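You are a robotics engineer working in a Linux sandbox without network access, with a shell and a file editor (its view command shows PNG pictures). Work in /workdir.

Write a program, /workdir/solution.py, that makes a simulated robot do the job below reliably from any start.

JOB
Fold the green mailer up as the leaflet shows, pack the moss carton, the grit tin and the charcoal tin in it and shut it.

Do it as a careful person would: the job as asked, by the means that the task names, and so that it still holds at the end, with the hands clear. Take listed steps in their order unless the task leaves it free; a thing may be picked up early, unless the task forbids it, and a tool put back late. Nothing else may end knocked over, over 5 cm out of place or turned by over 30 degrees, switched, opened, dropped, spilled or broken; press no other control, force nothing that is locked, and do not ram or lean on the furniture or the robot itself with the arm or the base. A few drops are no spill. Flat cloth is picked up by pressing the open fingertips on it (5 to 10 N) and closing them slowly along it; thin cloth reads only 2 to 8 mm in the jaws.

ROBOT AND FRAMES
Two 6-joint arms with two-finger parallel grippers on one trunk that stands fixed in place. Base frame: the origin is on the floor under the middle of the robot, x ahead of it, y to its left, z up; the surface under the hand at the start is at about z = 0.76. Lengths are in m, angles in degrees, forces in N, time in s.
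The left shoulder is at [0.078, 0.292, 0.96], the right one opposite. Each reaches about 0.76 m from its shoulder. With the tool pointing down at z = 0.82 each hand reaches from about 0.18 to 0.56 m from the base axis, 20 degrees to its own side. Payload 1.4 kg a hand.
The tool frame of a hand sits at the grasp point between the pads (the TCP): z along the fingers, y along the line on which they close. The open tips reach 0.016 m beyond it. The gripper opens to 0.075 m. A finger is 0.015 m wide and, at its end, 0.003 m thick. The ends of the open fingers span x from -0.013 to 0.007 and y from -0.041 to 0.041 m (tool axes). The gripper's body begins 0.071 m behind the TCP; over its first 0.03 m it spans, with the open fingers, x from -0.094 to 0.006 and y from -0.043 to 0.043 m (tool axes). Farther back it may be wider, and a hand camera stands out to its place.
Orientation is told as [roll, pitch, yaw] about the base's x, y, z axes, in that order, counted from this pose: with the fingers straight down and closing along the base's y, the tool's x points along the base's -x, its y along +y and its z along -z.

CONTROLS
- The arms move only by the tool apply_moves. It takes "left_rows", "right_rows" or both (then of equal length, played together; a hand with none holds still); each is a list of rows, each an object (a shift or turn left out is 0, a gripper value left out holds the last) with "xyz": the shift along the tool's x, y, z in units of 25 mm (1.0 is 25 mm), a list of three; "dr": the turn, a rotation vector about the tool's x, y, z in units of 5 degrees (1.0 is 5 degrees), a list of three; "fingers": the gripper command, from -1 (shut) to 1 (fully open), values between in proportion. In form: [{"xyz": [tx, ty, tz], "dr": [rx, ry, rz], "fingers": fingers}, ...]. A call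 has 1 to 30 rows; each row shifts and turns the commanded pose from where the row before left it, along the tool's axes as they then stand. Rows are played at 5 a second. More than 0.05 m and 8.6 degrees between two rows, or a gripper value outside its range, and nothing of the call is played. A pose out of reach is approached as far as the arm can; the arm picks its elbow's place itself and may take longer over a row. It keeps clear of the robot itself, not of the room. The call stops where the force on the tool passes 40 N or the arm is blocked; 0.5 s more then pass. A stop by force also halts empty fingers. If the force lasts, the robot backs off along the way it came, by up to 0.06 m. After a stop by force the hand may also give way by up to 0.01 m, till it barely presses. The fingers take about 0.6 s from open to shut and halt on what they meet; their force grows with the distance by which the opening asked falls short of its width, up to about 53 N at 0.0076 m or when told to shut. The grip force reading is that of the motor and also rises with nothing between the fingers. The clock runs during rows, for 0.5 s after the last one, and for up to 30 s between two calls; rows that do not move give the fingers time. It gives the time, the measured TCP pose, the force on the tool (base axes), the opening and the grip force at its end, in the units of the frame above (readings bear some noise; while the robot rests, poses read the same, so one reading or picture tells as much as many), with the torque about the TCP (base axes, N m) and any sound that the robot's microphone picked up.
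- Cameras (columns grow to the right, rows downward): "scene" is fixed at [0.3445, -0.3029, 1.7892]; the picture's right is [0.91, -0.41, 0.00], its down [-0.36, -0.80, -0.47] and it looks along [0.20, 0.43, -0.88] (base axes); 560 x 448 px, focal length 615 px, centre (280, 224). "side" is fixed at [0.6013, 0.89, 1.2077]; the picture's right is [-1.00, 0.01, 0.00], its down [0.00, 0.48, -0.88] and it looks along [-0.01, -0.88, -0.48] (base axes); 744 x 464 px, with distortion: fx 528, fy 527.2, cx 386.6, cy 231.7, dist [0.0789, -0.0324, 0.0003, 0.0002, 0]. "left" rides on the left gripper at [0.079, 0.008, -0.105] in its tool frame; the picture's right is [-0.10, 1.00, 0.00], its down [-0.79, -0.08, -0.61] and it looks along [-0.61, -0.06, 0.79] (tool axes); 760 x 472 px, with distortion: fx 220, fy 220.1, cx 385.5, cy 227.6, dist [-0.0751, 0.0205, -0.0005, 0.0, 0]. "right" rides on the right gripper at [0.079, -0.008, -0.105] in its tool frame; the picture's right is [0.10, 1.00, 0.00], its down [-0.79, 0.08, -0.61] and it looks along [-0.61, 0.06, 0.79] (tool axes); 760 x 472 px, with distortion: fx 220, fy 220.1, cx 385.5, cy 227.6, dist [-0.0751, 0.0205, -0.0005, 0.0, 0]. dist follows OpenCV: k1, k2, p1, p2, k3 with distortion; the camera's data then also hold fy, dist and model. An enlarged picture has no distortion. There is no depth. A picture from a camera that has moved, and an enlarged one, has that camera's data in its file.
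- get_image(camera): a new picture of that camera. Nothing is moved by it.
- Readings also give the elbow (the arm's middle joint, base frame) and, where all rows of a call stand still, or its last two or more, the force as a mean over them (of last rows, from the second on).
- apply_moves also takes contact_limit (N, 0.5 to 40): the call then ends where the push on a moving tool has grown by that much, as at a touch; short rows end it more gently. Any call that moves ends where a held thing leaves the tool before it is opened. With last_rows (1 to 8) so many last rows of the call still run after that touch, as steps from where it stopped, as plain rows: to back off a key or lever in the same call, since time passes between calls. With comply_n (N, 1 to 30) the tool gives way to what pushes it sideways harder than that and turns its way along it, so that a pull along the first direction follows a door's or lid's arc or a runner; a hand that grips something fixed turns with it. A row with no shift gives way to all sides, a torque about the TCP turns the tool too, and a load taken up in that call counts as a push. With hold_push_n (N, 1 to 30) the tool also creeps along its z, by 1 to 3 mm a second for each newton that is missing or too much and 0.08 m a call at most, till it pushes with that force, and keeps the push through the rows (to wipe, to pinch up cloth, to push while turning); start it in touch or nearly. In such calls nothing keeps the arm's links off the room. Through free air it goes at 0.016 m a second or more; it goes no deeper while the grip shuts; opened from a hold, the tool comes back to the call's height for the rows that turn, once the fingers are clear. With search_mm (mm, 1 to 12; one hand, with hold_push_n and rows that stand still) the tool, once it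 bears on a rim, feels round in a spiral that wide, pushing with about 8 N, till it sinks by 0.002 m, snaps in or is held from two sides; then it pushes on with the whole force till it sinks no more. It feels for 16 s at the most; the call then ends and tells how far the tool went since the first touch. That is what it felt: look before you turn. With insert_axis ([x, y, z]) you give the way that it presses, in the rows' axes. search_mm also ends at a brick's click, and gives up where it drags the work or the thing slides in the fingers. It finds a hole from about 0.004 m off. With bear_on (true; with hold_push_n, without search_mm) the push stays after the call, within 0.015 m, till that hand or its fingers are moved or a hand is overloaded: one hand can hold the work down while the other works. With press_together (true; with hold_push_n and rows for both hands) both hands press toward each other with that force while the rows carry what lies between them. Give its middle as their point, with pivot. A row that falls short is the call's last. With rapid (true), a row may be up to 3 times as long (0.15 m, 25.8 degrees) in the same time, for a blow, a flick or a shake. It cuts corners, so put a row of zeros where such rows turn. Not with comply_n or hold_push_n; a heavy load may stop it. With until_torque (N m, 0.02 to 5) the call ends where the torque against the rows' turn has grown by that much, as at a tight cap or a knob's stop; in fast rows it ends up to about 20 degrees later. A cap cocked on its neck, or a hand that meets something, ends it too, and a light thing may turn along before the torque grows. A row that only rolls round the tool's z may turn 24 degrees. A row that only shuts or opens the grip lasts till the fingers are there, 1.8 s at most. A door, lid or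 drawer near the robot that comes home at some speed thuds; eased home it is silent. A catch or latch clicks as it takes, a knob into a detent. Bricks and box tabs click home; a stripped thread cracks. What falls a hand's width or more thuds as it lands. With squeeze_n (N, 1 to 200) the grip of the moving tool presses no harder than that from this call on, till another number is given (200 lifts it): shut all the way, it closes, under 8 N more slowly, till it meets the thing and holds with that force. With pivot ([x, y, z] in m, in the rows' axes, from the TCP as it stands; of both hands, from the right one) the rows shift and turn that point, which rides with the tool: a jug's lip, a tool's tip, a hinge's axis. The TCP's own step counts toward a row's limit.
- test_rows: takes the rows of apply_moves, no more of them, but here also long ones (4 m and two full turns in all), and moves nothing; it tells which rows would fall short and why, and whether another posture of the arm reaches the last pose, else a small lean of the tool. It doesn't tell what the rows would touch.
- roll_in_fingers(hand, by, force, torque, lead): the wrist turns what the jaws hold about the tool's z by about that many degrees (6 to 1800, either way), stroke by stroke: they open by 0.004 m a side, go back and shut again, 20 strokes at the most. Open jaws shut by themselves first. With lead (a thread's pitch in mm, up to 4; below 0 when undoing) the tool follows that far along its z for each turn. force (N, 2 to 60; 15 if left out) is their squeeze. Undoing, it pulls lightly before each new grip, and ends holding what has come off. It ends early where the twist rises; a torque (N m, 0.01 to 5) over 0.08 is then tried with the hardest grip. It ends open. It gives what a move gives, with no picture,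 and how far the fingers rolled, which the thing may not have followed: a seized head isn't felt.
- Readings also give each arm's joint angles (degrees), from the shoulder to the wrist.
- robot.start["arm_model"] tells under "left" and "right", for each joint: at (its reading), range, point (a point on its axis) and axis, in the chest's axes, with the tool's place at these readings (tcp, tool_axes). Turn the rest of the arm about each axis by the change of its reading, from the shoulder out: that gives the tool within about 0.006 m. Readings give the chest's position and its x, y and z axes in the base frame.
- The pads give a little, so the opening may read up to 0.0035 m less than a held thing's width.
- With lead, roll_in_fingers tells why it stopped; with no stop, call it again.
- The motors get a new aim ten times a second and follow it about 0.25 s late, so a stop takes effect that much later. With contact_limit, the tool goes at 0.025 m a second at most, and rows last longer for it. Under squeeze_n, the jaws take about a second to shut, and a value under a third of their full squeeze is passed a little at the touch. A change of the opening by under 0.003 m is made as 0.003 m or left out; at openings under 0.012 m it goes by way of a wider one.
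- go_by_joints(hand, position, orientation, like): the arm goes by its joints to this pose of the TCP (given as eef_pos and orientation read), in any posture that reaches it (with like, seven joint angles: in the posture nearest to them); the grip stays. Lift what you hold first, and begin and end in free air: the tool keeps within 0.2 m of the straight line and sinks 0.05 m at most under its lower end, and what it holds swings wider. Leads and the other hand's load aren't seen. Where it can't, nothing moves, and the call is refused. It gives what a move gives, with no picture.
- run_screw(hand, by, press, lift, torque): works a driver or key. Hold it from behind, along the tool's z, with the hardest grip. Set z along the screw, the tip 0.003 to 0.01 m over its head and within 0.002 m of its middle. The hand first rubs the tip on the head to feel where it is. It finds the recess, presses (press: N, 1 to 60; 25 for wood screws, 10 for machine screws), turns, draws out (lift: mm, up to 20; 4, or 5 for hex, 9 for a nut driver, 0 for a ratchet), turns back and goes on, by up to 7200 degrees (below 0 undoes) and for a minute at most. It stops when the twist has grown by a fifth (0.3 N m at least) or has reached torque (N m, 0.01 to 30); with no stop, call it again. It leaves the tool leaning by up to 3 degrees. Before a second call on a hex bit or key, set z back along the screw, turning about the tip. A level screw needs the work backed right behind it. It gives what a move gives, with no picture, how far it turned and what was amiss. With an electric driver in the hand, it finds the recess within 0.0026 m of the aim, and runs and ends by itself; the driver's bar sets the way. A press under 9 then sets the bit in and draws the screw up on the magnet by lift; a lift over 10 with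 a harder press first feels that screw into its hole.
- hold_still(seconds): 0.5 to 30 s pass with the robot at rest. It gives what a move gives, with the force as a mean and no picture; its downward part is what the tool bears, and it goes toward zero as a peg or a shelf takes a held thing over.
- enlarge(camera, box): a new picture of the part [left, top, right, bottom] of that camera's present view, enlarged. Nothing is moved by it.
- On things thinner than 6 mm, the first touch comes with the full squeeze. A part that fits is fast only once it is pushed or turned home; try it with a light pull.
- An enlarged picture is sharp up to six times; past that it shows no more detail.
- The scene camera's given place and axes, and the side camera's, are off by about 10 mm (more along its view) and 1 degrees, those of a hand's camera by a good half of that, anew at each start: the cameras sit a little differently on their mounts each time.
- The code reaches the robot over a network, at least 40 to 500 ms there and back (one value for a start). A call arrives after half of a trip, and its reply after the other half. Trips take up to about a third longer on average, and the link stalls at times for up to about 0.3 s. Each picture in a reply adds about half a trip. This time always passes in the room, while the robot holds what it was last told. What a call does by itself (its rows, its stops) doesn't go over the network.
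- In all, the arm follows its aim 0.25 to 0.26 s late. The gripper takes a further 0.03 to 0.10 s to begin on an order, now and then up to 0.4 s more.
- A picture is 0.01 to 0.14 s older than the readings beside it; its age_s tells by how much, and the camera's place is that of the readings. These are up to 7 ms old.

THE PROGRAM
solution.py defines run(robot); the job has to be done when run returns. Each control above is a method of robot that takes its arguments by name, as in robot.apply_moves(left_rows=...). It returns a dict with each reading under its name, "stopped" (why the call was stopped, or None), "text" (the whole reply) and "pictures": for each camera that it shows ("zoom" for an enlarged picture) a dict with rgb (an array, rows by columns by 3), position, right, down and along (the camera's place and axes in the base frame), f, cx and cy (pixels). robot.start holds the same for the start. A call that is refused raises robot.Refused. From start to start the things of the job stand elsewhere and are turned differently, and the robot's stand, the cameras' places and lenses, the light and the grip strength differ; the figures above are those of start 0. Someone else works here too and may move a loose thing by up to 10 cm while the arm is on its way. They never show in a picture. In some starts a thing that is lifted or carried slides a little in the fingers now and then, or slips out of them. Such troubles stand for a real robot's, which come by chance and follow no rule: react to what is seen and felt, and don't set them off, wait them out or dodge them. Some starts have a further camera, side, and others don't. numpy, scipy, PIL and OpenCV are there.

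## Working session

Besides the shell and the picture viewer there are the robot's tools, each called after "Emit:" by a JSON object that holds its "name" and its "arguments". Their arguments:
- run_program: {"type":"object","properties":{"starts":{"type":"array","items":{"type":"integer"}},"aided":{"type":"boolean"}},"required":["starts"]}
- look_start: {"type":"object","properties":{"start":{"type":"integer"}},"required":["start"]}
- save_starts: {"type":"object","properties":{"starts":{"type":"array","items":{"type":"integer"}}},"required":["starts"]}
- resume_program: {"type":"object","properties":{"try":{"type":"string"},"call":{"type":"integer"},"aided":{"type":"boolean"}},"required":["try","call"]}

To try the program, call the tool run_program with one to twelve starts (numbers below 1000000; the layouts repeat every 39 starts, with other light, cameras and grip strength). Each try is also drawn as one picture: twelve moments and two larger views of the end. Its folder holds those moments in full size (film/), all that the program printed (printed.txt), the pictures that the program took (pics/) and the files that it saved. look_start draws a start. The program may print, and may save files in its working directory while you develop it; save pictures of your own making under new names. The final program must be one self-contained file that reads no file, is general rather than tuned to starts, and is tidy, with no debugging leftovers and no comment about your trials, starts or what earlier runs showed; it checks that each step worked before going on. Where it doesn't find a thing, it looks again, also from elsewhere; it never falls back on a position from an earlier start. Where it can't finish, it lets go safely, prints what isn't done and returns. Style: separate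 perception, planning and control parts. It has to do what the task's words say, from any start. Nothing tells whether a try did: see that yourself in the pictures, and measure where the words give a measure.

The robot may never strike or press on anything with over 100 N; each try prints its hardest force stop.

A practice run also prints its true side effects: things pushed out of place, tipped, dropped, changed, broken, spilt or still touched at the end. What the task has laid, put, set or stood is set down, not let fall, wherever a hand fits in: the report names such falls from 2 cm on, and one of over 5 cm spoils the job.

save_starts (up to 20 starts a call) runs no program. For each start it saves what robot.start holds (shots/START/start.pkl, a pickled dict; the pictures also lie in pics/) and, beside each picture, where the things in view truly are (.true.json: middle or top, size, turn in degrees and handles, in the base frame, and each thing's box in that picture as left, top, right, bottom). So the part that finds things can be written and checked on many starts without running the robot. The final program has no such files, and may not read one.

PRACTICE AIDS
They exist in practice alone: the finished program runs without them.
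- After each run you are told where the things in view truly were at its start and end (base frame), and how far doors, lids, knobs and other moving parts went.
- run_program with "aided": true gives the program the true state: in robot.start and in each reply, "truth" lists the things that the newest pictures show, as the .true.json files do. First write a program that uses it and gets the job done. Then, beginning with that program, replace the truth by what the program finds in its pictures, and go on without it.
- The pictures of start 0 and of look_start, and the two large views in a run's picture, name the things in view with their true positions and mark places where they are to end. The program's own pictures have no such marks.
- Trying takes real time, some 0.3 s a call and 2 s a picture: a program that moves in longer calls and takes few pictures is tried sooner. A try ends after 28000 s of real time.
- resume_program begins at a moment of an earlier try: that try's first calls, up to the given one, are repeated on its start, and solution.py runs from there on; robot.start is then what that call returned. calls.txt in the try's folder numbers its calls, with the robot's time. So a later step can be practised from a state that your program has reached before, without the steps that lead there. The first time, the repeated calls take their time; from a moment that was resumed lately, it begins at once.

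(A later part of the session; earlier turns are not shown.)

```bash
cd /workdir && cat src/a_geo.py src/d_ctl.py
```

```text
"""Fold the green mailer, pack the three goods in it and shut it.

Parts: geometry and models, perception, planning, control, and the job itself.
Lengths are in metres and angles in degrees. The mailer's own frame has its origin under the
middle of its floor, with u (x) toward the lid, v (y) to the left and z up.
"""
import functools
import itertools

import cv2
import numpy as np
from scipy.optimize import least_squares
from scipy.sparse.csgraph import dijkstra

# ======================================================================================
# Geometry and models
# ======================================================================================

SIDE = {'left': 1, 'right': -1}
OTHER = {'left': 'right', 'right': 'left'}
X, Y, Z = np.eye(3)
TABLE = 0.72
TABLE_WIDTH = 0.92
TRAY = np.array([0.13, 0.0575])
TRAY_FLOOR = 0.006
GOODS = {'moss carton': (0.072, 0.046, 0.020), 'grit tin': (0.062, 0.042, 0.019),
         'charcoal tin': (0.051, 0.051, 0.021)}


class Trouble(Exception):
    """A step could not be done."""


def mm(*values):
    return np.array(values, float) / 1000


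def norm(v):
    return np.linalg.norm(v, axis=-1)


def unit(v):
    v = np.asarray(v, float)
    return v / np.maximum(norm(v), 1e-12)[..., None]


def sind(angle):
    return np.sin(np.radians(angle))


def cosd(angle):
    return np.cos(np.radians(angle))


def turn(axis, angle):
    """Rotation matrices about one axis, for an angle or an array of angles."""
    cross = np.cross(np.eye(3), unit(axis))
    angle = np.asarray(angle, float)[..., None, None]
    return np.eye(3) + sind(angle) * cross + (1 - cosd(angle)) * (cross @ cross)


def frame(rotation=np.eye(3), place=np.zeros(3)):
    rotation, place = np.asarray(rotation), np.asarray(place)
    pose = np.zeros(np.broadcast_shapes(rotation.shape[:-2], place.shape[:-1]) + (4, 4))
    pose[..., :3, :3], pose[..., :3, 3], pose[..., 3, 3] = rotation, place, 1
    return pose


def rotate(rotation, vector):
    return (rotation[..., :3, :3] @ np.asarray(vector, float)[..., None])[..., 0]


def carry(pose, point):
    return rotate(pose, point) + pose[..., :3, 3]


def inverse(pose):
    back = np.swapaxes(pose[..., :3, :3], -1, -2)
    return frame(back, -rotate(back, pose[..., :3, 3]))


def hinge(point, axis, angle):
    """The motion that turns about a line."""
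    rotation = turn(axis, angle)
    return frame(rotation, point - rotate(rotation, point))


def motion(shift_and_turn):
    """A pose from a shift and a rotation vector in degrees."""
    spin = np.asarray(shift_and_turn[3:], float)
    return frame(cv2.Rodrigues(np.radians(spin))[0], shift_and_turn[:3])


def difference(start, end):
    """The shift and rotation vector that lead from one pose to another, in the first's axes."""
    step = inverse(start) @ end
    return np.r_[step[:3, 3], np.degrees(cv2.Rodrigues(step[:3, :3].copy())[0].ravel())]


def blend(start, end, share):
    return start @ motion(difference(start, end) * share)


def on_table(x, y, yaw):
    return frame(turn(Z, yaw), [x, y, TABLE])


def yaw_of(pose):
    return np.degrees(np.arctan2(pose[1, 0], pose[0, 0]))


def wrap(angle, period=360):
    return (angle + period / 2) % period - period / 2


def beads(start, end, radius, count):
    """A row of spheres (x, y, z, radius) in metres, from millimetres."""
    return np.c_[np.linspace(start, end, count), np.full(count, radius)] / 1000


TIP = mm(0, 0, 16)
PALM = mm(6, 0, -63)
WIDE = 0.075
FINGER_BALLS = np.array([
    (-4, 1.5, 14.5, 1.7), (4, 1.5, 14.5, 1.7), (4, 2, 6, 2.3), (-4, 2, 6, 2.3), (-12, 2, 6, 2.3),
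    (3, 3, -4, 3.3), (-8, 3, -4, 3.3), (-19, 3, -4, 3.3), (1, 4, -16, 5), (-13, 4, -16, 5),
    (-27, 4, -16, 5), (-1, 6, -30, 7.5), (-19, 6, -30, 7.5), (-37, 6, -30, 7.5), (-3, 10, -45, 10),
    (-20, 10, -45, 10), (-37, 10, -45, 10), (-54, 10, -47, 10), (-4, 12, -59, 11),
    (-24, 12, -59, 11), (-44, 12, -59, 11), (-65, 12, -58, 11), (-85, 12, -61, 10)]) / 1000
HAND_BALLS = np.vstack([
    *[beads([-82, y, -74], [-7, y, -74], 16, 4) for y in (-27, 0, 27)],
    beads([-44, 0, -140], [-44, 0, -95], 30, 3), beads([-83, 0, -97], [-83, 0, -97], 17, 1),
    beads([-10, 0, -122], [60, 0, -122], 9, 6), beads([85, 0, -121], [85, 0, -121], 21, 1)])
FINGERS = 2 * len(FINGER_BALLS)
GRIPPER = FINGERS + len(HAND_BALLS)


def gripper_balls(opening):
    """Spheres that fill the gripper, in the tool frame; the fingers come first."""
    finger = FINGER_BALLS + [0, opening / 2, 0, 0]
    return np.vstack([finger, finger * [1, -1, 1, 1], HAND_BALLS])


class Arm:
    """Kinematics of one arm, with the errors of its readings once they are measured."""

    LOW = np.array([-148, -88, 2, -88, 2, -118.])
    HIGH = np.array([173, 118, 175, 88, 178, 118.])
    DRAWN_AT = np.array([0, 0, 90, 90, 90, 0.])
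    DOWN = np.diag([-1., 1, -1])
    STIFFNESS = np.radians([80, 80, 80, 10, 10, 10])  # N m per degree, seen by the readings
    SAG = np.array([0.06, 0.06, 0.08, 0.3, 0.3, 0.3])  # degrees per N m, not seen by them
    FRICTION = np.array([0.1, 0.3, 0.15, 0.15, 0.18, 0.2])  # degrees by which joints stick
    MASSES = ((1, mm(80, 0, 1100), 1.4), (2, mm(200, 0, 1284), 1.0), (3, mm(360, 0, 1250), 0.47),
              (4, mm(325, 0, 1200), 0.4), (5, mm(315, 0, 1120), 0.7))
    LINK_BALLS = (
        (4, beads([325, 0, 1210], [325, 0, 1190], 32, 2)),
        (3, np.r_[beads([360, 0, 1275], [375, 0, 1240], 32, 2),
                  beads([375, 0, 1210], [400, 0, 1210], 38, 2)]),
        (2, np.r_[beads([325, -12, 1284], [325, 12, 1284], 36, 2),
                  beads([290, 0, 1284], [160, 0, 1284], 36, 4),
                  beads([120, 0, 1280], [80, 0, 1224], 45, 2)]),
        (1, beads([80, 0, 1224], [80, 0, 1066], 42, 4)))

    def __init__(self, hand):
        self.side = side = SIDE[hand]
        self.across = mm(0, 300 * side, 0)
        self.pivots = self.across + mm([60, 0, 919], [80, 0, 960], [80, 0, 1224], [325, 0, 1284],
                                       [325, 0, 1210], [325, 0, 1210])
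        self.axes = np.array([-side * Z, Y, Y, Y, side * X, side * Z])
        self.flange = frame(self.DOWN, self.across + mm(281, 0, 1043.7))
        self.offsets = np.zeros(6)
        self.base = np.eye(4)
        self.mount = None

    def links(self, joints):
        poses, pose = [], np.eye(4)
        for i in range(6):
            pose = pose @ hinge(self.pivots[i], self.axes[i], joints[..., i] - self.DRAWN_AT[i])
            poses.append(pose)
        return np.stack(poses, -3)

    def forward(self, joints):
        return self.links(joints)[..., 5, :, :] @ self.flange

    def solve(self, pose):
        """Joint angles of the ideal arm for tool poses; NaN where they are out of reach."""
        wrist = carry(pose, mm(-44, 0, -166.3)) - self.across - mm(60, 0, 960)
        heading = np.degrees(np.arctan2(wrist[..., 1], wrist[..., 0]))
        rotation = turn(Z, -heading) @ pose[..., :3, :3]
        pitch = np.degrees(np.arctan2(-rotation[..., 0, 2], -rotation[..., 2, 2]))
        roll = np.degrees(np.arcsin(np.clip(rotation[..., 1, 2], -1, 1)))
        rest = turn(X, -roll) @ turn(Y, -pitch) @ rotation @ self.DOWN
        spin = np.degrees(np.arctan2(rest[..., 1, 0], rest[..., 0, 0]))
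        out = norm(wrist[..., :2]) - 0.02 + 0.074 * sind(pitch)
        up = wrist[..., 2] + 0.074 * cosd(pitch)
        upper, fore = 0.264, np.hypot(0.245, 0.06)
        cosine = (out ** 2 + up ** 2 - upper ** 2 - fore ** 2) / (2 * upper * fore)
        bend = np.arccos(np.where(abs(cosine) <= 1, cosine, np.nan))
        shoulder = np.degrees(np.arctan2(out, up)
                              - np.arctan2(fore * np.sin(bend), upper + fore * np.cos(bend)))
        elbow = np.degrees(bend + np.arctan2(0.06, 0.245))
        return np.stack([-self.side * heading, shoulder, elbow, 180 + pitch - shoulder - elbow,
                         90 + self.side * roll, self.side * spin], -1)

    def torques(self, joints, force=np.zeros(3), point=TIP):
        """Joint torques of the arm's weight, and of a force on a point of the tool."""
        links = self.links(joints)
        pivots, axes = carry(links, self.pivots), rotate(links, self.axes)

        def moments(place, load):
            return (np.cross(place[..., None, :] - pivots, load[..., None, :]) * axes).sum(-1)

        weight = sum(moments(carry(links[..., i, :, :], centre + self.across), -9.81 * mass * Z)
                     * (np.arange(6) <= i) for i, centre, mass in self.MASSES)
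        return weight, moments(carry(links[..., 5, :, :] @ self.flange, point), np.asarray(force))

    def true_joints(self, read_pose, force=np.zeros(3)):
        joints = self.solve(read_pose)
        return joints + self.offsets + self.SAG * sum(self.torques(joints, force))

    def true_pose(self, read_pose, force=np.zeros(3)):
        return self.base @ self.forward(self.true_joints(read_pose, force))

    def joints_at(self, pose):
        return self.solve(inverse(self.base) @ pose)

    def motor_aim(self, pose, push=np.zeros(3), point=TIP):
        """The motors' aim that rests the tool at a true pose while it pushes with a force."""
        joints = self.joints_at(pose)
        weight, load = self.torques(joints, push, point)
        return joints - self.offsets - self.SAG * (weight - load) + load / self.STIFFNESS

    def exerted(self, aim, joints, point=TIP):
        """The force with which a point of the tool pushes, by how far the joints trail their aim."""
        levers = np.stack([self.torques(joints, axis, point)[1] for axis in np.eye(3)], 1)
        return np.linalg.lstsq(levers / (self.STIFFNESS * self.FRICTION)[:, None],
                               (aim - joints) / self.FRICTION, rcond=None)[0]

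    def leeway(self, aim):
        """Degrees left to the nearest joint limit or to the stretched elbow."""
        room = np.minimum(aim - self.LOW, self.HIGH - aim).min(-1)
        return np.nan_to_num(np.minimum(room, (aim[..., 2] - 20) / 2), nan=-90)

    def balls(self, joints, opening):
        """Centres and radii of the spheres that fill gripper and arm."""
        links = self.base @ self.links(joints)
        parts = [(links[..., 5, :, :] @ self.flange, gripper_balls(opening))]
        parts += [(links[..., i, :, :], balls + [*self.across, 0]) for i, balls in self.LINK_BALLS]
        centres = [balls[:, :3] @ np.swapaxes(pose[..., :3, :3], -1, -2) + pose[..., None, :3, 3]
                   for pose, balls in parts]
        return np.concatenate(centres, -2), np.concatenate([balls[:, 3] for _, balls in parts])


CARD = 0.003


class Panel:
    """A flat piece of the mailer: its parent, hinge and outline as they lie in the blank."""

    def __init__(self, parent, point, axis, outline):
        self.parent = parent
        self.point, self.axis = mm(*point, 0), np.array([*axis, 0.])
        self.outline = np.c_[mm(*outline), np.zeros(len(outline))]
        self.normals = np.cross(unit(np.roll(self.outline, -1, 0) - self.outline), Z)
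        self.reach = (self.outline * self.normals).sum(1)

    def outside(self, points):
        """How far points, given in the panel's frame, lie beyond its outline."""
        return (points @ self.normals.T - self.reach).max(-1)


def mailer_panels():
    def band(u0, u1, v):
        return [(u0, -v), (u1, -v), (u1, v), (u0, v)]

    def strip(v0, v1, u0, u1):
        return [(-u0, v0), (u0, v0), (u1, v1), (-u1, v1)]

    tuck = [(230.5, 77.5), (268, 77.5), (278, 74.5), (285, 67.5), (288, 58)]
    ear = [(60, 90), (118.8, 90), (117.2, 117), (103.6, 142.5), (63.5, 142.5), (60, 139)]
    wing = [(123.5, 83), (223, 83), (203.5, 137.7), (169, 137.7), (152.5, 126.3), (137.5, 113),
            (127.5, 98)]
    panels = {
        'floor': Panel(None, (0, 0), (1, 0), band(-56.5, 56.5, 93.3)),
        'front': Panel('floor', (-56.5, 0), (0, 1), band(-120.7, -56.5, 90)),
        'back': Panel('floor', (56.5, 0), (0, -1), band(56.5, 121.5, 90)),
        'lid': Panel('back', (121.5, 0), (0, -1), band(121.5, 230.5, 83)),
        'tuck': Panel('lid', (230.5, 0), (0, -1), [(u, -v) for u, v in tuck] + tuck[::-1])}
    paired = {
        'front ear': ('front', 90, [(-u, v) for u, v in ear[::-1]]),
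        'back ear': ('back', 90, ear),
        'outer': ('floor', 93.3, strip(93.3, 158.3, 57.5, 57.5)),
        'top': ('outer', 158.3, strip(158.3, 165.2, 54, 54)),
        'inner': ('top', 165.2, strip(165.2, 227.6, 54, 50.6)),
        'wing': ('lid', 83, wing)}
    for hand, side in SIDE.items():
        for name, (parent, v, outline) in paired.items():
            panels[f'{hand} {name}'] = Panel(
                f'{hand} {parent}' if parent in paired else parent, (0, side * v), (side, 0),
                [(u, side * w) for u, w in outline[::side]])
    return panels


PANELS = mailer_panels()


class Mailer:
    """The mailer's pose and the angles of its creases (0 is flat)."""

    def __init__(self, pose, angles=None):
        self.pose = pose
        self.angles = dict.fromkeys(list(PANELS)[1:], 0.) | (angles or {})
        self.frames = {'floor': pose @ frame(place=CARD / 2 * Z)}
        for name, angle in self.angles.items():
            panel = PANELS[name]
            self.frames[name] = self.frames[panel.parent] @ hinge(panel.point, panel.axis, angle)

    def folded(self, angles):
        return Mailer(self.pose, self.angles | angles)

    def moved(self, pose):
        return Mailer(pose, self.angles)

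    def at(self, u, v, z=0, panel=None):
        """A place in millimetres of the mailer's frame, or of a panel as it lay in the blank."""
        return carry(self.frames[panel] if panel else self.pose, mm(u, v, z))

    def along(self, direction):
        return rotate(self.pose, direction)


# ======================================================================================
# Control
# ======================================================================================

class Bump(Trouble):
    """A move was stopped before its end."""


class Hands:
    """Moves the two hands through true poses with given pushes, and takes the pictures."""

    def __init__(self, robot):
        self.robot, self.reading = robot, robot.start
        self.arms = {hand: Arm(hand) for hand in SIDE}
        self.aim = {hand: self.read_pose(hand) for hand in SIDE}
        self.opening = {hand: self.reading[f'{hand}_opening'] for hand in SIDE}
        self.push = {hand: np.zeros(3) for hand in SIDE}
        self.cameras = {}

    def read_pose(self, hand):
        roll, pitch, yaw = self.reading[f'{hand}_orientation']
        return frame(turn(Z, yaw) @ turn(Y, pitch) @ turn(X, roll) @ Arm.DOWN,
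                     self.reading[f'{hand}_eef_pos'])

    def joints(self, hand):
        return self.arms[hand].true_joints(self.read_pose(hand), -self.push[hand])

    def pose(self, hand):
        return self.arms[hand].true_pose(self.read_pose(hand), -self.push[hand])

    def tip(self, hand, point=TIP):
        return carry(self.pose(hand), point)

    def force(self, hand, point=TIP):
        arm = self.arms[hand]
        return arm.exerted(arm.solve(self.aim[hand]), arm.solve(self.read_pose(hand)), point)

    def width(self, hand):
        return self.reading[f'{hand}_opening']

    def balls(self, hand):
        return self.arms[hand].balls(self.joints(hand), self.width(hand))

    def view(self, camera, box=None):
        """A new picture, with the camera's pose as far as it has been measured."""
        if box is None:
            picture = self.robot.get_image(camera=camera)['pictures'][camera]
        else:
            picture = self.robot.enlarge(camera=camera, box=box)['pictures']['zoom']
        view = View(picture)
        if camera in self.cameras:
            view.pose = self.cameras[camera]
        elif camera in SIDE and self.arms[camera].mount is not None:
            view.pose = self.pose(camera) @ self.arms[camera].mount
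        view.blockers = tuple(np.concatenate(part) for part in zip(*map(self.balls, SIDE)))
        return view

    def play(self, steps, rest=2, **options):
        """Play each hand's list of (motors' aim, opening), one row for each, and let them rest."""
        rows = {}
        for hand, aims in steps.items():
            rows[hand] = []
            for aim, opening in aims:
                pose = self.arms[hand].forward(aim)
                step = difference(self.aim[hand], pose)
                rows[hand].append({'xyz': (step[:3] / 0.025).tolist(), 'dr': (step[3:] / 5).tolist(),
                                   'fingers': float(np.clip(2 * opening / WIDE - 1, -1, 1))})
                self.aim[hand], self.opening[hand] = pose, opening
        count = max(map(len, rows.values())) + rest
        for first in range(0, count, 30):
            self.reading = self.robot.apply_moves(**options, **{
                f'{hand}_rows': (part + [{}] * count)[first:min(first + 30, count)]
                for hand, part in rows.items()})
            if self.reading['stopped'] or 'approached as far as' in self.reading['text']:
                for hand in rows:
                    self.aim[hand], self.push[hand] = self.read_pose(hand), np.zeros(3)
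                raise Bump(self.reading['stopped'] or 'a pose was out of reach')

    def rows_between(self, hand, start, end):
        step = difference(*self.arms[hand].forward(np.array([start, end])))
        return max(norm(step[:3]) / 0.036, norm(step[3:]) / 7.5)

    def travel(self, hand, path, opening, rest=1):
        """Follow closely spaced joint angles through free air."""
        arm = self.arms[hand]
        aims = np.vstack([arm.solve(self.aim[hand]), arm.motor_aim(arm.base @ arm.forward(path[1:]))])
        times = np.cumsum([0] + [self.rows_between(hand, a, b) + 1e-6 for a, b in zip(aims, aims[1:])])
        count = int(times[-1] + 3)
        speeds = np.minimum(1, 0.35 * np.minimum(np.arange(count) + 1, count - np.arange(count)))
        ticks = np.cumsum(speeds) / speeds.sum() * times[-1]
        self.push[hand] = np.zeros(3)
        self.play({hand: [(np.array([np.interp(t, times, column) for column in aims.T]), opening)
                          for t in ticks]}, rest)

    def follow(self, *strokes, rest=2, **options):
        """Run strokes of one hand or of both, waypoint by waypoint and in step."""
        steps = {stroke.hand: [] for stroke in strokes}
        last = {hand: (self.arms[hand].solve(self.aim[hand]), self.opening[hand]) for hand in steps}
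        for index in range(len(strokes[0].ways)):
            goals, count = {}, 1
            for stroke in strokes:
                hand, way, arm = stroke.hand, stroke.ways[index], self.arms[stroke.hand]
                aim = arm.motor_aim(stroke.poses[index], way.push, way.point)
                if np.isnan(aim).any():
                    raise Trouble('a pose is out of reach')
                goals[hand], self.push[hand] = (aim, way.opening), way.push
                travel = norm(carry(arm.forward(aim) - arm.forward(last[hand][0]), TIP))
                count = max(count, self.rows_between(hand, last[hand][0], aim), 5 * travel / way.speed - 0.2)
            for hand, goal in goals.items():
                steps[hand] += zip(*(np.linspace(a, b, int(np.ceil(count)) + 1)[1:]
                                     for a, b in zip(last[hand], goal)))
            last = goals
        self.play(steps, rest, **options)

    def run(self, stroke):
        """Follow a stroke; where it dwells, make up for what the tip falls short, and wait."""
        done = 0
        for index, way in enumerate(stroke.ways):
            if way.dwell:
                self.follow(stroke.part(done, index + 1))
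                shift = np.zeros(3)
                for _ in range(3):
                    short = carry(stroke.poses[index], way.point) - self.tip(stroke.hand, way.point)
                    if norm(short) < 0.003 or norm(shift) > 0.018 or norm(self.force(stroke.hand)) > 9:
                        break
                    shift += unit(short) * min(norm(short), 0.012)
                    self.follow(stroke.part(index, index + 1).shifted(shift))
                self.reading = self.robot.hold_still(seconds=way.dwell)
                done = index + 1
        if done < len(stroke.ways):
            self.follow(stroke.part(done))

    def grip(self, hand, opening, rest=4, **options):
        self.play({hand: [(self.arms[hand].solve(self.aim[hand]), opening)]}, rest, **options)
```

```bash
cd /workdir && cat src/c_plan.py
```

```text
# ======================================================================================
# Planning
# ======================================================================================

class Block:
    """A box that the arms keep a distance from."""

    def __init__(self, low, high, distance, pose=np.eye(4)):
        self.low, self.high, self.distance, self.pose = np.array(low), np.array(high), distance, pose

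    def gaps(self, points):
        local = (points - self.pose[:3, 3]) @ self.pose[:3, :3]
        beyond = np.maximum(self.low - local, local - self.high)
        return norm(np.maximum(beyond, 0)) + np.minimum(beyond.max(-1), 0) - self.distance


BEAM = Block([-0.2, -0.43, 0.83], [0.185, 0.43, 0.893], 0.008)


class Room:
    """The table's edges, the tray, and the blocks that stand for what is around them."""

    def __init__(self, front, left, tray=None):
        self.front, self.left, self.tray = front, left, tray
        self.goods = {}
        self.table = Block([front - 0.02, -2, 0], [2, 2, TABLE], 0)
        self.around = [BEAM, Block([-1, left + 0.01, 0], [2, 2, 0.93], 0.008),
                       Block([-1, -2, 0], [2, left - TABLE_WIDTH - 0.02, 0.9], 0.008),
                       Block([front + 0.5, -2, 0], [2, 2, 1.05], 0)]
        self.on_tray = [] if tray is None else [Block([*-TRAY, 0], [*TRAY, 0.01], 0.001, tray)]

    def loose(self):
        """The blocks that stand for the goods, by name."""
        return {name: Block(np.multiply(GOODS[name], [-0.5, -0.5, 0]), np.multiply(GOODS[name], [0.5, 0.5, 1]),
                            0.002, pose) for name, pose in self.goods.items()}

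    def spare(self, mailer):
        """The least room between the mailer and the tray, the leaflet or the table's left end."""
        outline = EDGES.placed(mailer, Z)[0]
        return min(self.on_tray[0].gaps(outline).min(), self.front + 0.525 - outline[:, 0].max(),
                   self.left + 0.01 - outline[:, 1].max())

    def prying_place(self, blank):
        """The nearest place for the blank at which the fingers get at its front edge."""
        def flaw(shift):
            moved = blank.moved(frame(place=shift) @ blank.pose)
            edge = min(moved.at(-120.7, v)[0] for v in (-40, 40))
            return (norm(shift) + 20 * (max(0.29 - edge, 0) + max(0.004 - self.spare(moved), 0)
                                        + max(self.front + 0.07 - moved.pose[0, 3], 0))
                    + 4 * max(moved.pose[0, 3] - 0.42, 0))

        return min((mm(x, y, 0) for x in range(-100, 170, 10) for y in (0, -30, 30, 60)), key=flaw)

    def work_place(self, mailer, yaw):
        """The pose that is best for both hands: close to the tray, and well on the table."""
        x = np.clip(0.41, self.front + 0.075, self.front + 0.22)
        poses = [on_table(x, y, yaw) for y in np.arange(0.4, -0.06, -0.005)]
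        clear = [self.on_tray[0].gaps(EDGES.placed(mailer.moved(pose), Z)[0]).min() > 0.022 for pose in poses]
        return poses[max(np.argmin(clear + [False]) - 1, 0)]


def lean(pitch, roll, spin):
    """A tool orientation that points forward by pitch and to the left by roll."""
    return turn(Y, -np.asarray(pitch)) @ turn(X, roll) @ turn(Z, spin) @ Arm.DOWN


def around(best, reach, step=10):
    """Values near a preferred one, each with its cost."""
    return [(best + k * step, (k * step / 30) ** 2) for k in range(-(reach // step), reach // step + 1)]


def either(*values):
    return [(value, 0) for value in values]


def postures(pose, pitches, rolls, spins):
    """Tool orientations in a frame and their costs, from choices of pitch, roll and spin."""
    choices = np.array(list(itertools.product(pitches, rolls, spins)))
    return pose[:3, :3] @ lean(*choices[..., 0].T), choices[..., 1].sum(1)


def any_posture():
    """Tool orientations that lean any way, and their costs."""
    choices = [(tilt, heading, spin) for tilt in (0, 15, 30, 40, 50, 60)
               for heading in range(0, 360, {0: 360, 15: 45}.get(tilt, 20)) for spin in range(-150, 151, 30)]
    tilt, heading, spin = np.array(choices, float).T
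    return turn(Z, heading) @ lean(tilt, 0, spin - heading), (tilt / 45) ** 2 + (spin / 150) ** 2


ANY_POSTURE = any_posture()


class Way:
    """A waypoint of the fingers, and the mailer as it stands when they are there.

    push is the force to exert; touch names the panels that the fingers may meet; facing is the
    direction in which the place lies from the shut tips; swing turns the tool with its work;
    point is the part of the tool that is meant.
    """

    def __init__(self, place, mailer, opening=0., push=np.zeros(3), touch=(), facing=np.zeros(3),
                 swing=np.eye(3), spin=0., point=TIP, speed=0.08, dwell=0.):
        self.place, self.mailer, self.opening, self.push = place, mailer, opening, push
        self.touch, self.facing, self.swing, self.point = touch, facing, swing, point
        self.spin, self.speed, self.dwell = spin, speed, dwell

    def but(self, **changes):
        return Way(**vars(self) | changes)

    def poses(self, rotations):
        rotations = self.swing @ rotations @ turn(Z, -self.spin)
        bulk = abs(self.facing @ rotations) @ mm(6, 2.5, 0)
        return frame(rotations, self.place - bulk[..., None] * self.facing - rotations @ self.point)


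class Stroke:
    """Waypoints of one hand with the tool orientation that was chosen for them."""

    def __init__(self, hand, ways, rotation, margin=0., cost=0.):
        self.hand, self.ways, self.rotation, self.margin, self.cost = hand, ways, rotation, margin, cost
        self.score = min(margin, 0.008) - 0.002 * cost
        self.poses = np.array([way.poses(rotation) for way in ways])

    def part(self, start, end=None):
        return Stroke(self.hand, self.ways[start:end], self.rotation, self.margin, self.cost)

    def shifted(self, shift):
        stroke = self.part(0)
        stroke.poses = frame(place=shift) @ self.poses
        return stroke


def sphere_gaps(centres, radii, others, other_radii):
    """The least gap from each of several sets of spheres to another set."""
    squares = (centres ** 2).sum(-1)[..., None] + (others ** 2).sum(-1) - 2 * centres @ others.T
    return (np.sqrt(np.maximum(squares, 0)) - radii[:, None] - other_radii).min((-1, -2))


class Planner:
    """Chooses orientations and paths that are within reach and clear of everything."""

    APART = 0.028
    LAG = 0.128  # how far the motors' aim may lie from the tool before the arm counts as blocked
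    TOLERANCE = np.array([[0.003], [0.009]])

    def __init__(self, arms, room):
        self.arms, self.room = arms, room
        self.random = np.random.default_rng(0)
        depth = TIP[2] - gripper_balls(0)[:, 2]
        self.keep = np.full(len(arms['left'].balls(Arm.DRAWN_AT, 0)[1]), 0.015)
        self.keep[:GRIPPER] = np.minimum(0.08 * depth - 0.001, 0.008)

    def margins(self, hand, joints, opening, mailer, other, touch=(), keep=None):
        """How much more room than needed the arm has at several postures: from the rest, from the card."""
        centres, radii = self.arms[hand].balls(joints, opening)
        needed = radii + (self.keep if keep is None else keep)
        gaps = np.min([block.gaps(centres) for block in self.room.around], 0)
        near = np.min([block.gaps(centres) for block in [self.room.table] + self.room.on_tray], 0)
        first = FINGERS if 'table' in touch else 0
        gaps[:, first:] = np.minimum(gaps, near)[:, first:]
        for name, block in self.room.loose().items():
            first = FINGERS if name in touch else 0
            gaps[:, first:] = np.minimum(gaps[:, first:], block.gaps(centres[:, first:]))
        card = np.full(len(joints), np.inf)
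        for name, pose in mailer.frames.items():
            part = slice(FINGERS if name in touch else 0, -8)
            local = (centres[:, part] - pose[:3, 3]) @ pose[:3, :3]
            gap = np.hypot(np.maximum(PANELS[name].outside(local), 0), local[..., 2]) - CARD / 2
            card = np.minimum(card, (gap - needed[part]).min(1))
        itself = (norm(centres[:, -12:] - centres[:, GRIPPER - 1, None]) - radii[-12:]).min(1) - 0.04
        least = np.minimum((gaps - needed).min(1), itself)
        if other is not None:
            least = np.minimum(least, sphere_gaps(centres, radii, *other) - self.APART)
        return np.array([least, card])

    def swept(self, stroke):
        """The spheres that an arm fills in the course of a stroke."""
        arm = self.arms[stroke.hand]
        parts = [arm.balls(arm.joints_at(pose), way.opening) for pose, way in zip(stroke.poses, stroke.ways)]
        return tuple(np.concatenate(part) for part in zip(*parts))

    def strokes(self, hand, ways, choices, other=None):
        """All orientations in which a hand can follow waypoints, the best one first."""
        arm, (rotations, costs) = self.arms[hand], choices
        margins = np.full((2, len(costs)), np.inf)
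        for way in ways:
            poses = way.poses(rotations)
            aims = arm.motor_aim(poses, way.push, way.point)
            leeway = np.minimum(arm.leeway(aims), arm.leeway(arm.joints_at(poses)))
            lag = np.nan_to_num(norm((arm.forward(aims) - arm.forward(arm.motor_aim(poses)))[..., :3, 3]))
            margins[0] = np.min([margins[0], leeway / 1000 - 0.005, (self.LAG - lag) / 3], 0)
        for way in [ways[-1], *ways[:-1]]:
            alive = (margins > -self.TOLERANCE).all(0)
            if alive.any():
                joints = arm.joints_at(way.poses(rotations[alive]))
                margins[:, alive] = np.minimum(margins[:, alive], self.margins(
                    hand, joints, way.opening, way.mailer, other, way.touch))
        alive, margins = (margins > -self.TOLERANCE).all(0), margins.min(0)
        best = np.argsort(0.002 * costs - np.minimum(margins, 0.008))
        best = best[alive[best]][:60]
        return [Stroke(hand, ways, rotations[i], margins[i], costs[i]) for i in best]

    def team(self, holds, *tasks):
        """The best stroke to hold with, and for each task the best stroke that is clear of it."""
        def thinned(strokes, count):
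            return [(s, self.swept(Stroke(s.hand, s.ways[::-2], s.rotation) if len(s.ways) > 5 else s))
                    for s in strokes[:count // 2] + strokes[count // 2::max(1, 2 * len(strokes) // count)]]

        tasks = [thinned(strokes, 24) for strokes in tasks]
        best, best_score = None, -np.inf
        for hold, held in thinned(holds, 60):
            if hold.score + sum(task[0][0].score for task in tasks) <= best_score:
                break
            team, score = [hold], hold.score
            for task in tasks:
                pick, pick_score = None, -np.inf
                for work, balls in task:
                    if work.score > pick_score:
                        spare = sphere_gaps(*balls, *held) - self.APART
                        if spare > 0 and work.score + min(spare - 0.015, 0) / 2 > pick_score:
                            pick, pick_score = work, work.score + min(spare - 0.015, 0) / 2
                team, score = team + [pick], score + pick_score
            if score > best_score:
                best, best_score = team, score
        if best is None:
            raise Trouble('the hands would be in the way of each other')
        return best

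    def path(self, hand, start, goal, opening, mailer, other, load=0.):
        """Closely spaced joint angles that lead from one posture to another, or None."""
        arm = self.arms[hand]
        ends = np.array([start, goal])
        poses = arm.base @ arm.forward(ends)
        keep = np.maximum(self.keep + 0.008, 0.014)
        keep[:2] += load
        allowed = np.minimum(self.margins(hand, ends, opening, mailer, other, keep=keep), 0)[:, None] - 0.002

        def clear(joints):
            tips = carry(arm.base @ arm.forward(joints), TIP)
            bound = (allowed + 0.15 * norm(tips[:, None] - carry(poses, TIP))).min(2)
            return (self.margins(hand, joints, opening, mailer, other, keep=keep) >= np.minimum(bound, 0)).all(0)

        def travel(joints, others):
            return norm(arm.balls(joints, 0)[0][..., ::9, :] - arm.balls(others, 0)[0][..., ::9, :]).max(-1)

        def leg(a, b, spacing):
            return np.linspace(a, b, int(travel(a, b) / spacing) + 2)

        if clear(leg(start, goal, 0.008)).all():
            return leg(start, goal, 0.02)
        for count, scatter in ((40, 1), (120, 1.5), (240, 2.5)):
            nodes = self.stopovers(arm, ends, poses, count, scatter)
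            nodes = np.vstack([ends, nodes[clear(nodes)]])
            marks = arm.balls(nodes, 0)[0][:, ::9]
            lengths = norm(marks[:, None] - marks).max(-1) + 0.03
            checked = set()
            for _ in range(6 * count):
                before = dijkstra(lengths, indices=1, return_predecessors=True)[1]
                if before[0] < 0:
                    break
                route = [0]
                while route[-1] != 1:
                    route.append(before[route[-1]])
                for i, j in zip(route, route[1:]):
                    if (i, j) not in checked and not clear(leg(nodes[i], nodes[j], 0.008)).all():
                        lengths[i, j] = lengths[j, i] = np.inf
                        break
                    checked.add((i, j))
                else:
                    return np.vstack([leg(nodes[i], nodes[j], 0.02) for i, j in zip(route, route[1:])])
        return None

    def survey_poses(self, hand, blank, seat, other, count=6):
        """Poses like those of the work, as unlike as can be, from which a hand sees the blank."""
        arm, draw = self.arms[hand], lambda low, high: self.random.uniform(low, high, 600)
        rotations = lean(draw(-15, 40), -arm.side * draw(-10, 55), draw(-100, 100))
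        tips = np.c_[draw(0.32, 0.55), blank.pose[1, 3] + draw(-0.14, 0.14), TABLE + draw(0.07, 0.15)]
        poses = frame(rotations, tips - rotations @ TIP)
        poses = poses[arm.leeway(arm.solve(poses)) > 10]
        poses = poses[self.margins(hand, arm.solve(poses), WIDE, blank, other).min(0) > 0.03]
        rays = unit(carry(inverse(poses @ seat)[:, None], carry(blank.pose, EDGES.points[EDGES.cut][::6])))
        seen = ((abs(rays[..., 0]) < 1.5 * rays[..., 2]) & (abs(rays[..., 1]) < 0.95 * rays[..., 2])).mean(1)
        poses = poses[np.argsort(-seen)[:max(count, len(poses) // 2)]]
        joints = arm.solve(poses) * [1.5, 1, 1, 1, 1, 0.5]
        chosen = [0]
        while len(chosen) < count:
            chosen.append(norm(joints[:, None] - joints[chosen]).min(1).argmax())
        return poses[sorted(chosen, key=lambda i: joints[i, 5])]

    def stopovers(self, arm, ends, poses, count, scatter):
        """Postures to pass through: drawn back from either end, or raised between them."""
        drawn = [frame(place=distance * way) @ pose for pose in poses
                 for way in (Z, -pose[:3, 2], unit(Z - pose[:3, 2]), unit(Z - X), unit(Z + arm.side * Y))
                 for distance in (0.03, 0.06, 0.1, 0.16, 0.22)]
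        shares = np.clip(self.random.uniform(-0.3, 1.3, (count, 1)), 0, 1)
        joints = ends[0] + shares * (ends[1] - ends[0])
        joints[:, 3:] += self.random.normal(0, 10 * scatter, (count, 3))
        shifts = self.random.normal([-0.02, 0.03 * arm.side, 0.08], 0.04 * scatter, (count, 3))
        nodes = arm.joints_at(np.vstack([drawn, frame(place=shifts) @ arm.base @ arm.forward(joints)]))
        return nodes[arm.leeway(nodes) > 3]


CREASE = 0.9  # N m that one metre of fresh crease takes before it gives
HOLD = 0.032
GENTLE = 0.022  # m/s at which a tip may meet the table


def springs_to(peak):
    """The angle at which a crease comes to rest after it was bent to another."""
    return 0.62 * peak - 9


def resistance(name, radius, start, angle):
    """The force, at a distance from a crease that rests at one angle, that holds it at another."""
    share = np.clip((angle - start) / max(20, 1.5 * start), 0, 1 - max(angle, 0) / 400)
    return share * CREASE * np.ptp(PANELS[name].outline @ PANELS[name].axis) / radius


def press_ways(mailer, spot, force, later=(), opening=0.):
    """Come down on a flat panel and press on it, clear of the mailer's later states too."""
    place, down, touch = mailer.at(*spot, 3), -Z * (opening == 0), ['floor', 'left outer', 'right outer', 'table']
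    landed = Way(place, mailer, opening, -2 * Z, touch, down, speed=GENTLE)
    return [Way(place + 0.025 * Z, mailer, opening), landed.but(place=place + 0.005 * Z, push=0 * Z, speed=0.06), landed,
            *(landed.but(mailer=state, push=-force * Z, speed=0.06) for state in (mailer, *later))]


def drag_ways(mailer, shift):
    """Press on the flat blank and slide it along, against its friction on the table."""
    ways = press_ways(mailer, (0, 0), 10)
    start, moved = ways[-1], mailer.moved(frame(place=shift) @ mailer.pose)
    pulls = [(0, mailer, 5), (1, moved, 5), (1, moved, 0)]
    return [*ways, *(Way(start.place + share * shift, state, 0, start.push + pull * unit(shift), start.touch, -Z)
                     for share, state, pull in pulls), Way(start.place + shift + 0.02 * Z, moved)]


def front_grip_ways(mailer, v, angles=()):
    """Come down over the front wall, grip it and turn it to the given angles."""
    def way(angle, slant=0., height=36, opening=0.):
        turned = mailer.folded({'front': angle})
        return Way(turned.at(-56.5 - height, v, 0, 'front'), turned, opening, touch=['front'],
                   swing=turn(mailer.along(Y), angle + slant - 90))

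    start = mailer.angles['front']
    slant = np.clip(80 - start, 0, 8)
    over = way(start, slant, 64, HOLD)
    return [over.but(place=over.place + 0.022 * Z, touch=()), way(start, slant, 36, HOLD), way(start + slant),
            *map(way, angles)]


def side_grip_ways(mailer, hand, u):
    """Come down over a finished side wall and grip it."""
    touch = [f'{hand} {part}' for part in ('outer', 'top', 'inner', 'front ear', 'back ear')]
    return [Way(mailer.at(u, SIDE[hand] * 89.9, z), mailer, opening, touch=touch * (z < 70))
            for z, opening in ((82, 0.04), (32, 0.04), (32, 0))]


def ear_grip_ways(mailer, hand):
    """Come down over a back ear, grip it, and stand the back wall upright by it."""
    ear = f'{hand} back ear'
    upright = mailer.folded({'back': 93, ear: 88})

    def way(share, height=35, opening=0.):
        state = mailer.folded({name: mailer.angles[name] + share * (upright.angles[name] - mailer.angles[name])
                               for name in ('back', ear)})
        return Way(state.at(56.5 + height, SIDE[hand] * 124, 0, ear), state, opening, touch=[ear] * (height < 70),
                   swing=state.frames[ear][:3, :3] @ upright.frames[ear][:3, :3].T, speed=0.06)

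    return [way(0, 84, HOLD), way(0, 35, HOLD), way(0), way(0.5), way(1)]


def carried(way, move):
    """The waypoint of a gripping hand after it has moved the mailer."""
    return Way(carry(move, way.place), way.mailer.moved(move @ way.mailer.pose), touch=way.touch,
               swing=move[:3, :3] @ way.swing)


def fold_ways(mailer, name, spot, goal, touch=(), sag=0., dwell=0.5):
    """Push a panel round its crease with the shut tips, hold it there, and let it spring back.

    Where the fingers' flanks may touch the panels, the tips pass lower by up to sag.
    """
    panel, start = PANELS[name], mailer.angles[name]
    radius = norm(np.cross(mm(*spot, 0) - panel.point, panel.axis))
    rest = max(start, springs_to(min(goal, 150)))

    def way(angle, standoff=0., loaded_from=start):
        state = mailer.folded({name: angle})
        facing = state.frames[name][:3, 2]
        place = state.at(*spot, panel=name) - facing * (CARD / 2 + standoff) - sag * cosd(min(angle, 90)) * Z
        flank = [name] if standoff == 0 and goal - angle > 45 else []
        return Way(place, state, push=resistance(name, radius, loaded_from, angle) * facing,
                   touch=[*touch, *flank], facing=facing)

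    angles = np.linspace(start, goal, int((goal - start) / 20) + 2)
    return [way(start, 0.02 + sag), *map(way, angles[:-1]), way(goal).but(dwell=dwell),
            way((goal + rest) / 2, 0, rest), way(rest, 0, rest), way(rest, 0.014 + sag, rest)]


def lever_ways(mailer, v, finger):
    """Stand one finger on the floor, pinch the front wall's edge with the other, and tip the hand."""
    far = TIP - finger * 0.035 * Y

    def way(angle, height=0, force=0, reach=0, opening=WIDE, speed=0.05):
        swing = turn(mailer.along(Y), angle)
        return Way(mailer.at(-51.5, v, 3 + height) - swing @ mailer.along(mm(reach, 0, 0)),
                   mailer.folded({'front': angle}), opening, -force * Z, ['floor', 'front', 'table'],
                   swing=swing, point=far + finger * mm(0, reach, 0), speed=speed)

    return [way(0, 25), way(0, 5), way(0, 0, 2, 36, speed=GENTLE), way(0, 0, 26, 14),
            *(way(a, 0, 24, -min(a, 14), 0, 0.03) for a in (4, 10, 16, 22, 27)),
            way(27, 0, 20), way(27), way(27, 30).but(mailer=mailer.folded({'front': 8}))]


def wedge_ways(mailer, v, finger, goal, dwell):
    """Raise the front wall from under its edge on the slanted inner face of an open finger."""
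    opening, start = 0.055, max(mailer.angles['front'], 0)
    depth = 9 if start < 3 else np.clip(64 * sind(start) - 2, 5, 12)

    def way(angle, force=0., back=0., lower=depth, speed=0.05):
        out, up = mailer.along([-cosd(angle), 0, sind(angle)]), mailer.along([sind(angle), 0, cosd(angle)])
        on_edge = 0.0642 * out + mailer.along(mm(0.3 * lower, 0, -lower))
        on_face = 0.053 * out - CARD / 2 * up + mailer.along(mm(0, 0, 1.5))
        place = mailer.at(-56.5, v, 0) + on_edge + np.clip((angle - 50) / 30, 0, 1) * (on_face - on_edge)
        grip = 2.8 / np.tan(np.radians(min(22 + angle, 90))) * (back == 0)
        return Way(place - mailer.along(mm(back, 0, 0)), mailer.folded({'front': angle}), opening,
                   force * up - grip * out, ['front', 'left front ear', 'right front ear', 'table'],
                   point=TIP + finger * opening / 2 * Y, speed=speed)

    rest = springs_to(goal)
    angles = [start, start + 4, *np.linspace(start + 12, goal, 8)]
    ways = [way(a, resistance('front', 0.055, start, a)) for a in angles]
    return [way(start, 0, 12, depth - 22), way(start, 0, 12, speed=GENTLE), *ways[:-1],
            ways[-1].but(dwell=dwell), way((goal + rest) / 2, 0.7), way(rest, 0, 16)]


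def heave_ways(mailer, lifted, hand, u):
    """Slip the shut tips under the lifted side of the mailer, and swing its outer wall up on them."""
    side = SIDE[hand]
    touch = [f'{hand} {part}' for part in ('outer', 'top', 'inner', 'front ear', 'back ear')]

    def way(v, z, angle, force):
        state = mailer.folded({touch[0]: angle})
        return Way(mailer.at(u, side * v, z), state, push=force * state.frames[touch[0]][:3, 2], touch=touch)

    return [way(245, 15, 0, 0).but(mailer=lifted), way(200, 9, 0, 0).but(mailer=lifted),
            way(186, 18, 30, 1), way(168, 34, 40, 1.3), way(146, 50, 50, 1.6), way(122, 56, 66, 2),
            way(106, 56, 82, 2), way(95, 54, 92, 2), way(115, 56, 72, 0.7), way(145, 52, 50, 0),
            way(175, 55, 48, 0)]


def lid_way(mailer, angle, start=0., out=0):
    """The open left hand astride the lid's far corner, its lower finger bearing the back wall."""
    opening, force = 0.05, resistance('back', 0.184, start, angle)
    state = mailer.folded({'back': angle, 'lid': 12 * force})
    place = state.at(240, 50 + out, -1.5 - 20 * max(cosd(angle), 0), 'tuck')
    place[2] = max(place[2], TABLE + 0.009)
    return Way(place, state, opening, force * state.frames['lid'][:3, 2], ['lid', 'tuck'],
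               spin=-min(angle, 95) * 0.9, point=TIP + opening / 2 * Y)


def roll_over_ways(mailer, hand, u=20):
    """Turn an inner wall over with one finger while the other keeps the outer wall up, then pinch.

    The finger pushes close to the two creases at first, so that the upper one bends as well.
    """
    side = SIDE[hand]
    outer, top, inner = walls = [f'{hand} {part}' for part in ('outer', 'top', 'inner')]
    touch = [*walls, f'{hand} front ear', f'{hand} back ear']

    def way(place, state, force):
        opening = np.clip(0.099 - side * carry(inverse(mailer.pose), place)[1], 0.026, WIDE)
        return Way(place, state, opening, force * state.frames[inner][:3, 2], touch,
                   swing=turn(mailer.along(X), -side * np.interp(state.angles[inner], [50, 80], [10, 3])),
                   point=TIP - side * opening / 2 * Y, speed=0.05)

    def stand(angle, standoff=0):
        state = mailer.folded({outer: angle})
        return way(state.at(u, side * 227.6, 0, inner) + mailer.along(mm(0, side * (3 + standoff), -18)), state, 0)

    def bend(first, second, radius):
        state = mailer.folded({outer: 90, top: first, inner: second} | ({'back': 91} if first > 65 else {}))
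        return way(state.at(u, side * (165.2 + radius), -1.5, inner), state, min(first / 20, 1) * 120 / (radius + 6))

    start, rolled = mailer.angles[outer], mailer.folded(dict.fromkeys(walls, 90) | {'back': 91})
    return [stand(start, 16), *map(stand, np.linspace(start, 76, 3)),
            *itertools.starmap(bend, [(4, 4, 19), (22, 8, 19), (46, 16, 19), (64, 26, 20), (80, 32, 22),
                                      (84, 42, 32), (82, 54, 44), (80, 70, 46), (78, 86, 46)]),
            Way(mailer.at(u, side * 89.9, 22), rolled, 0, touch=touch, speed=0.03)]


def pack_ways(mailer, name, pose, lowered, final):
    """Pick a good up, lower it into the mailer, and slide it sideways to its place."""
    width, height = GOODS[name][1], mm(0, 0, 7)
    swing = pose[:3, :3] @ mailer.pose[:3, :3].T
    pick = Way(carry(pose, height), mailer, min(width + 0.02, WIDE), touch=[name, 'table'], swing=swing, speed=0.04)
    held = Way(mailer.at(*lowered, 3) + height, mailer, 0, touch=['floor', 'lid', 'tuck', 'table', *GOODS], speed=0.05)
    end = held.but(place=mailer.at(*final, 3) + height, speed=0.03)

    def above(way, rise, **changes):
        return way.but(place=way.place + rise * Z, **changes)

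    loose = end.but(opening=width + 0.005)
    return [above(pick, 0.045), pick, pick.but(opening=0), above(pick, 0.05, opening=0, speed=0.08),
            above(held, 0.075, opening=0, touch=['lid', 'tuck']), above(held, 0.03, speed=0.08), above(held, 0.003),
            above(end, 0.003), end.but(push=-1.5 * Z, speed=GENTLE), loose,
            above(loose, 0.025), above(loose, 0.08, speed=0.1)]
```

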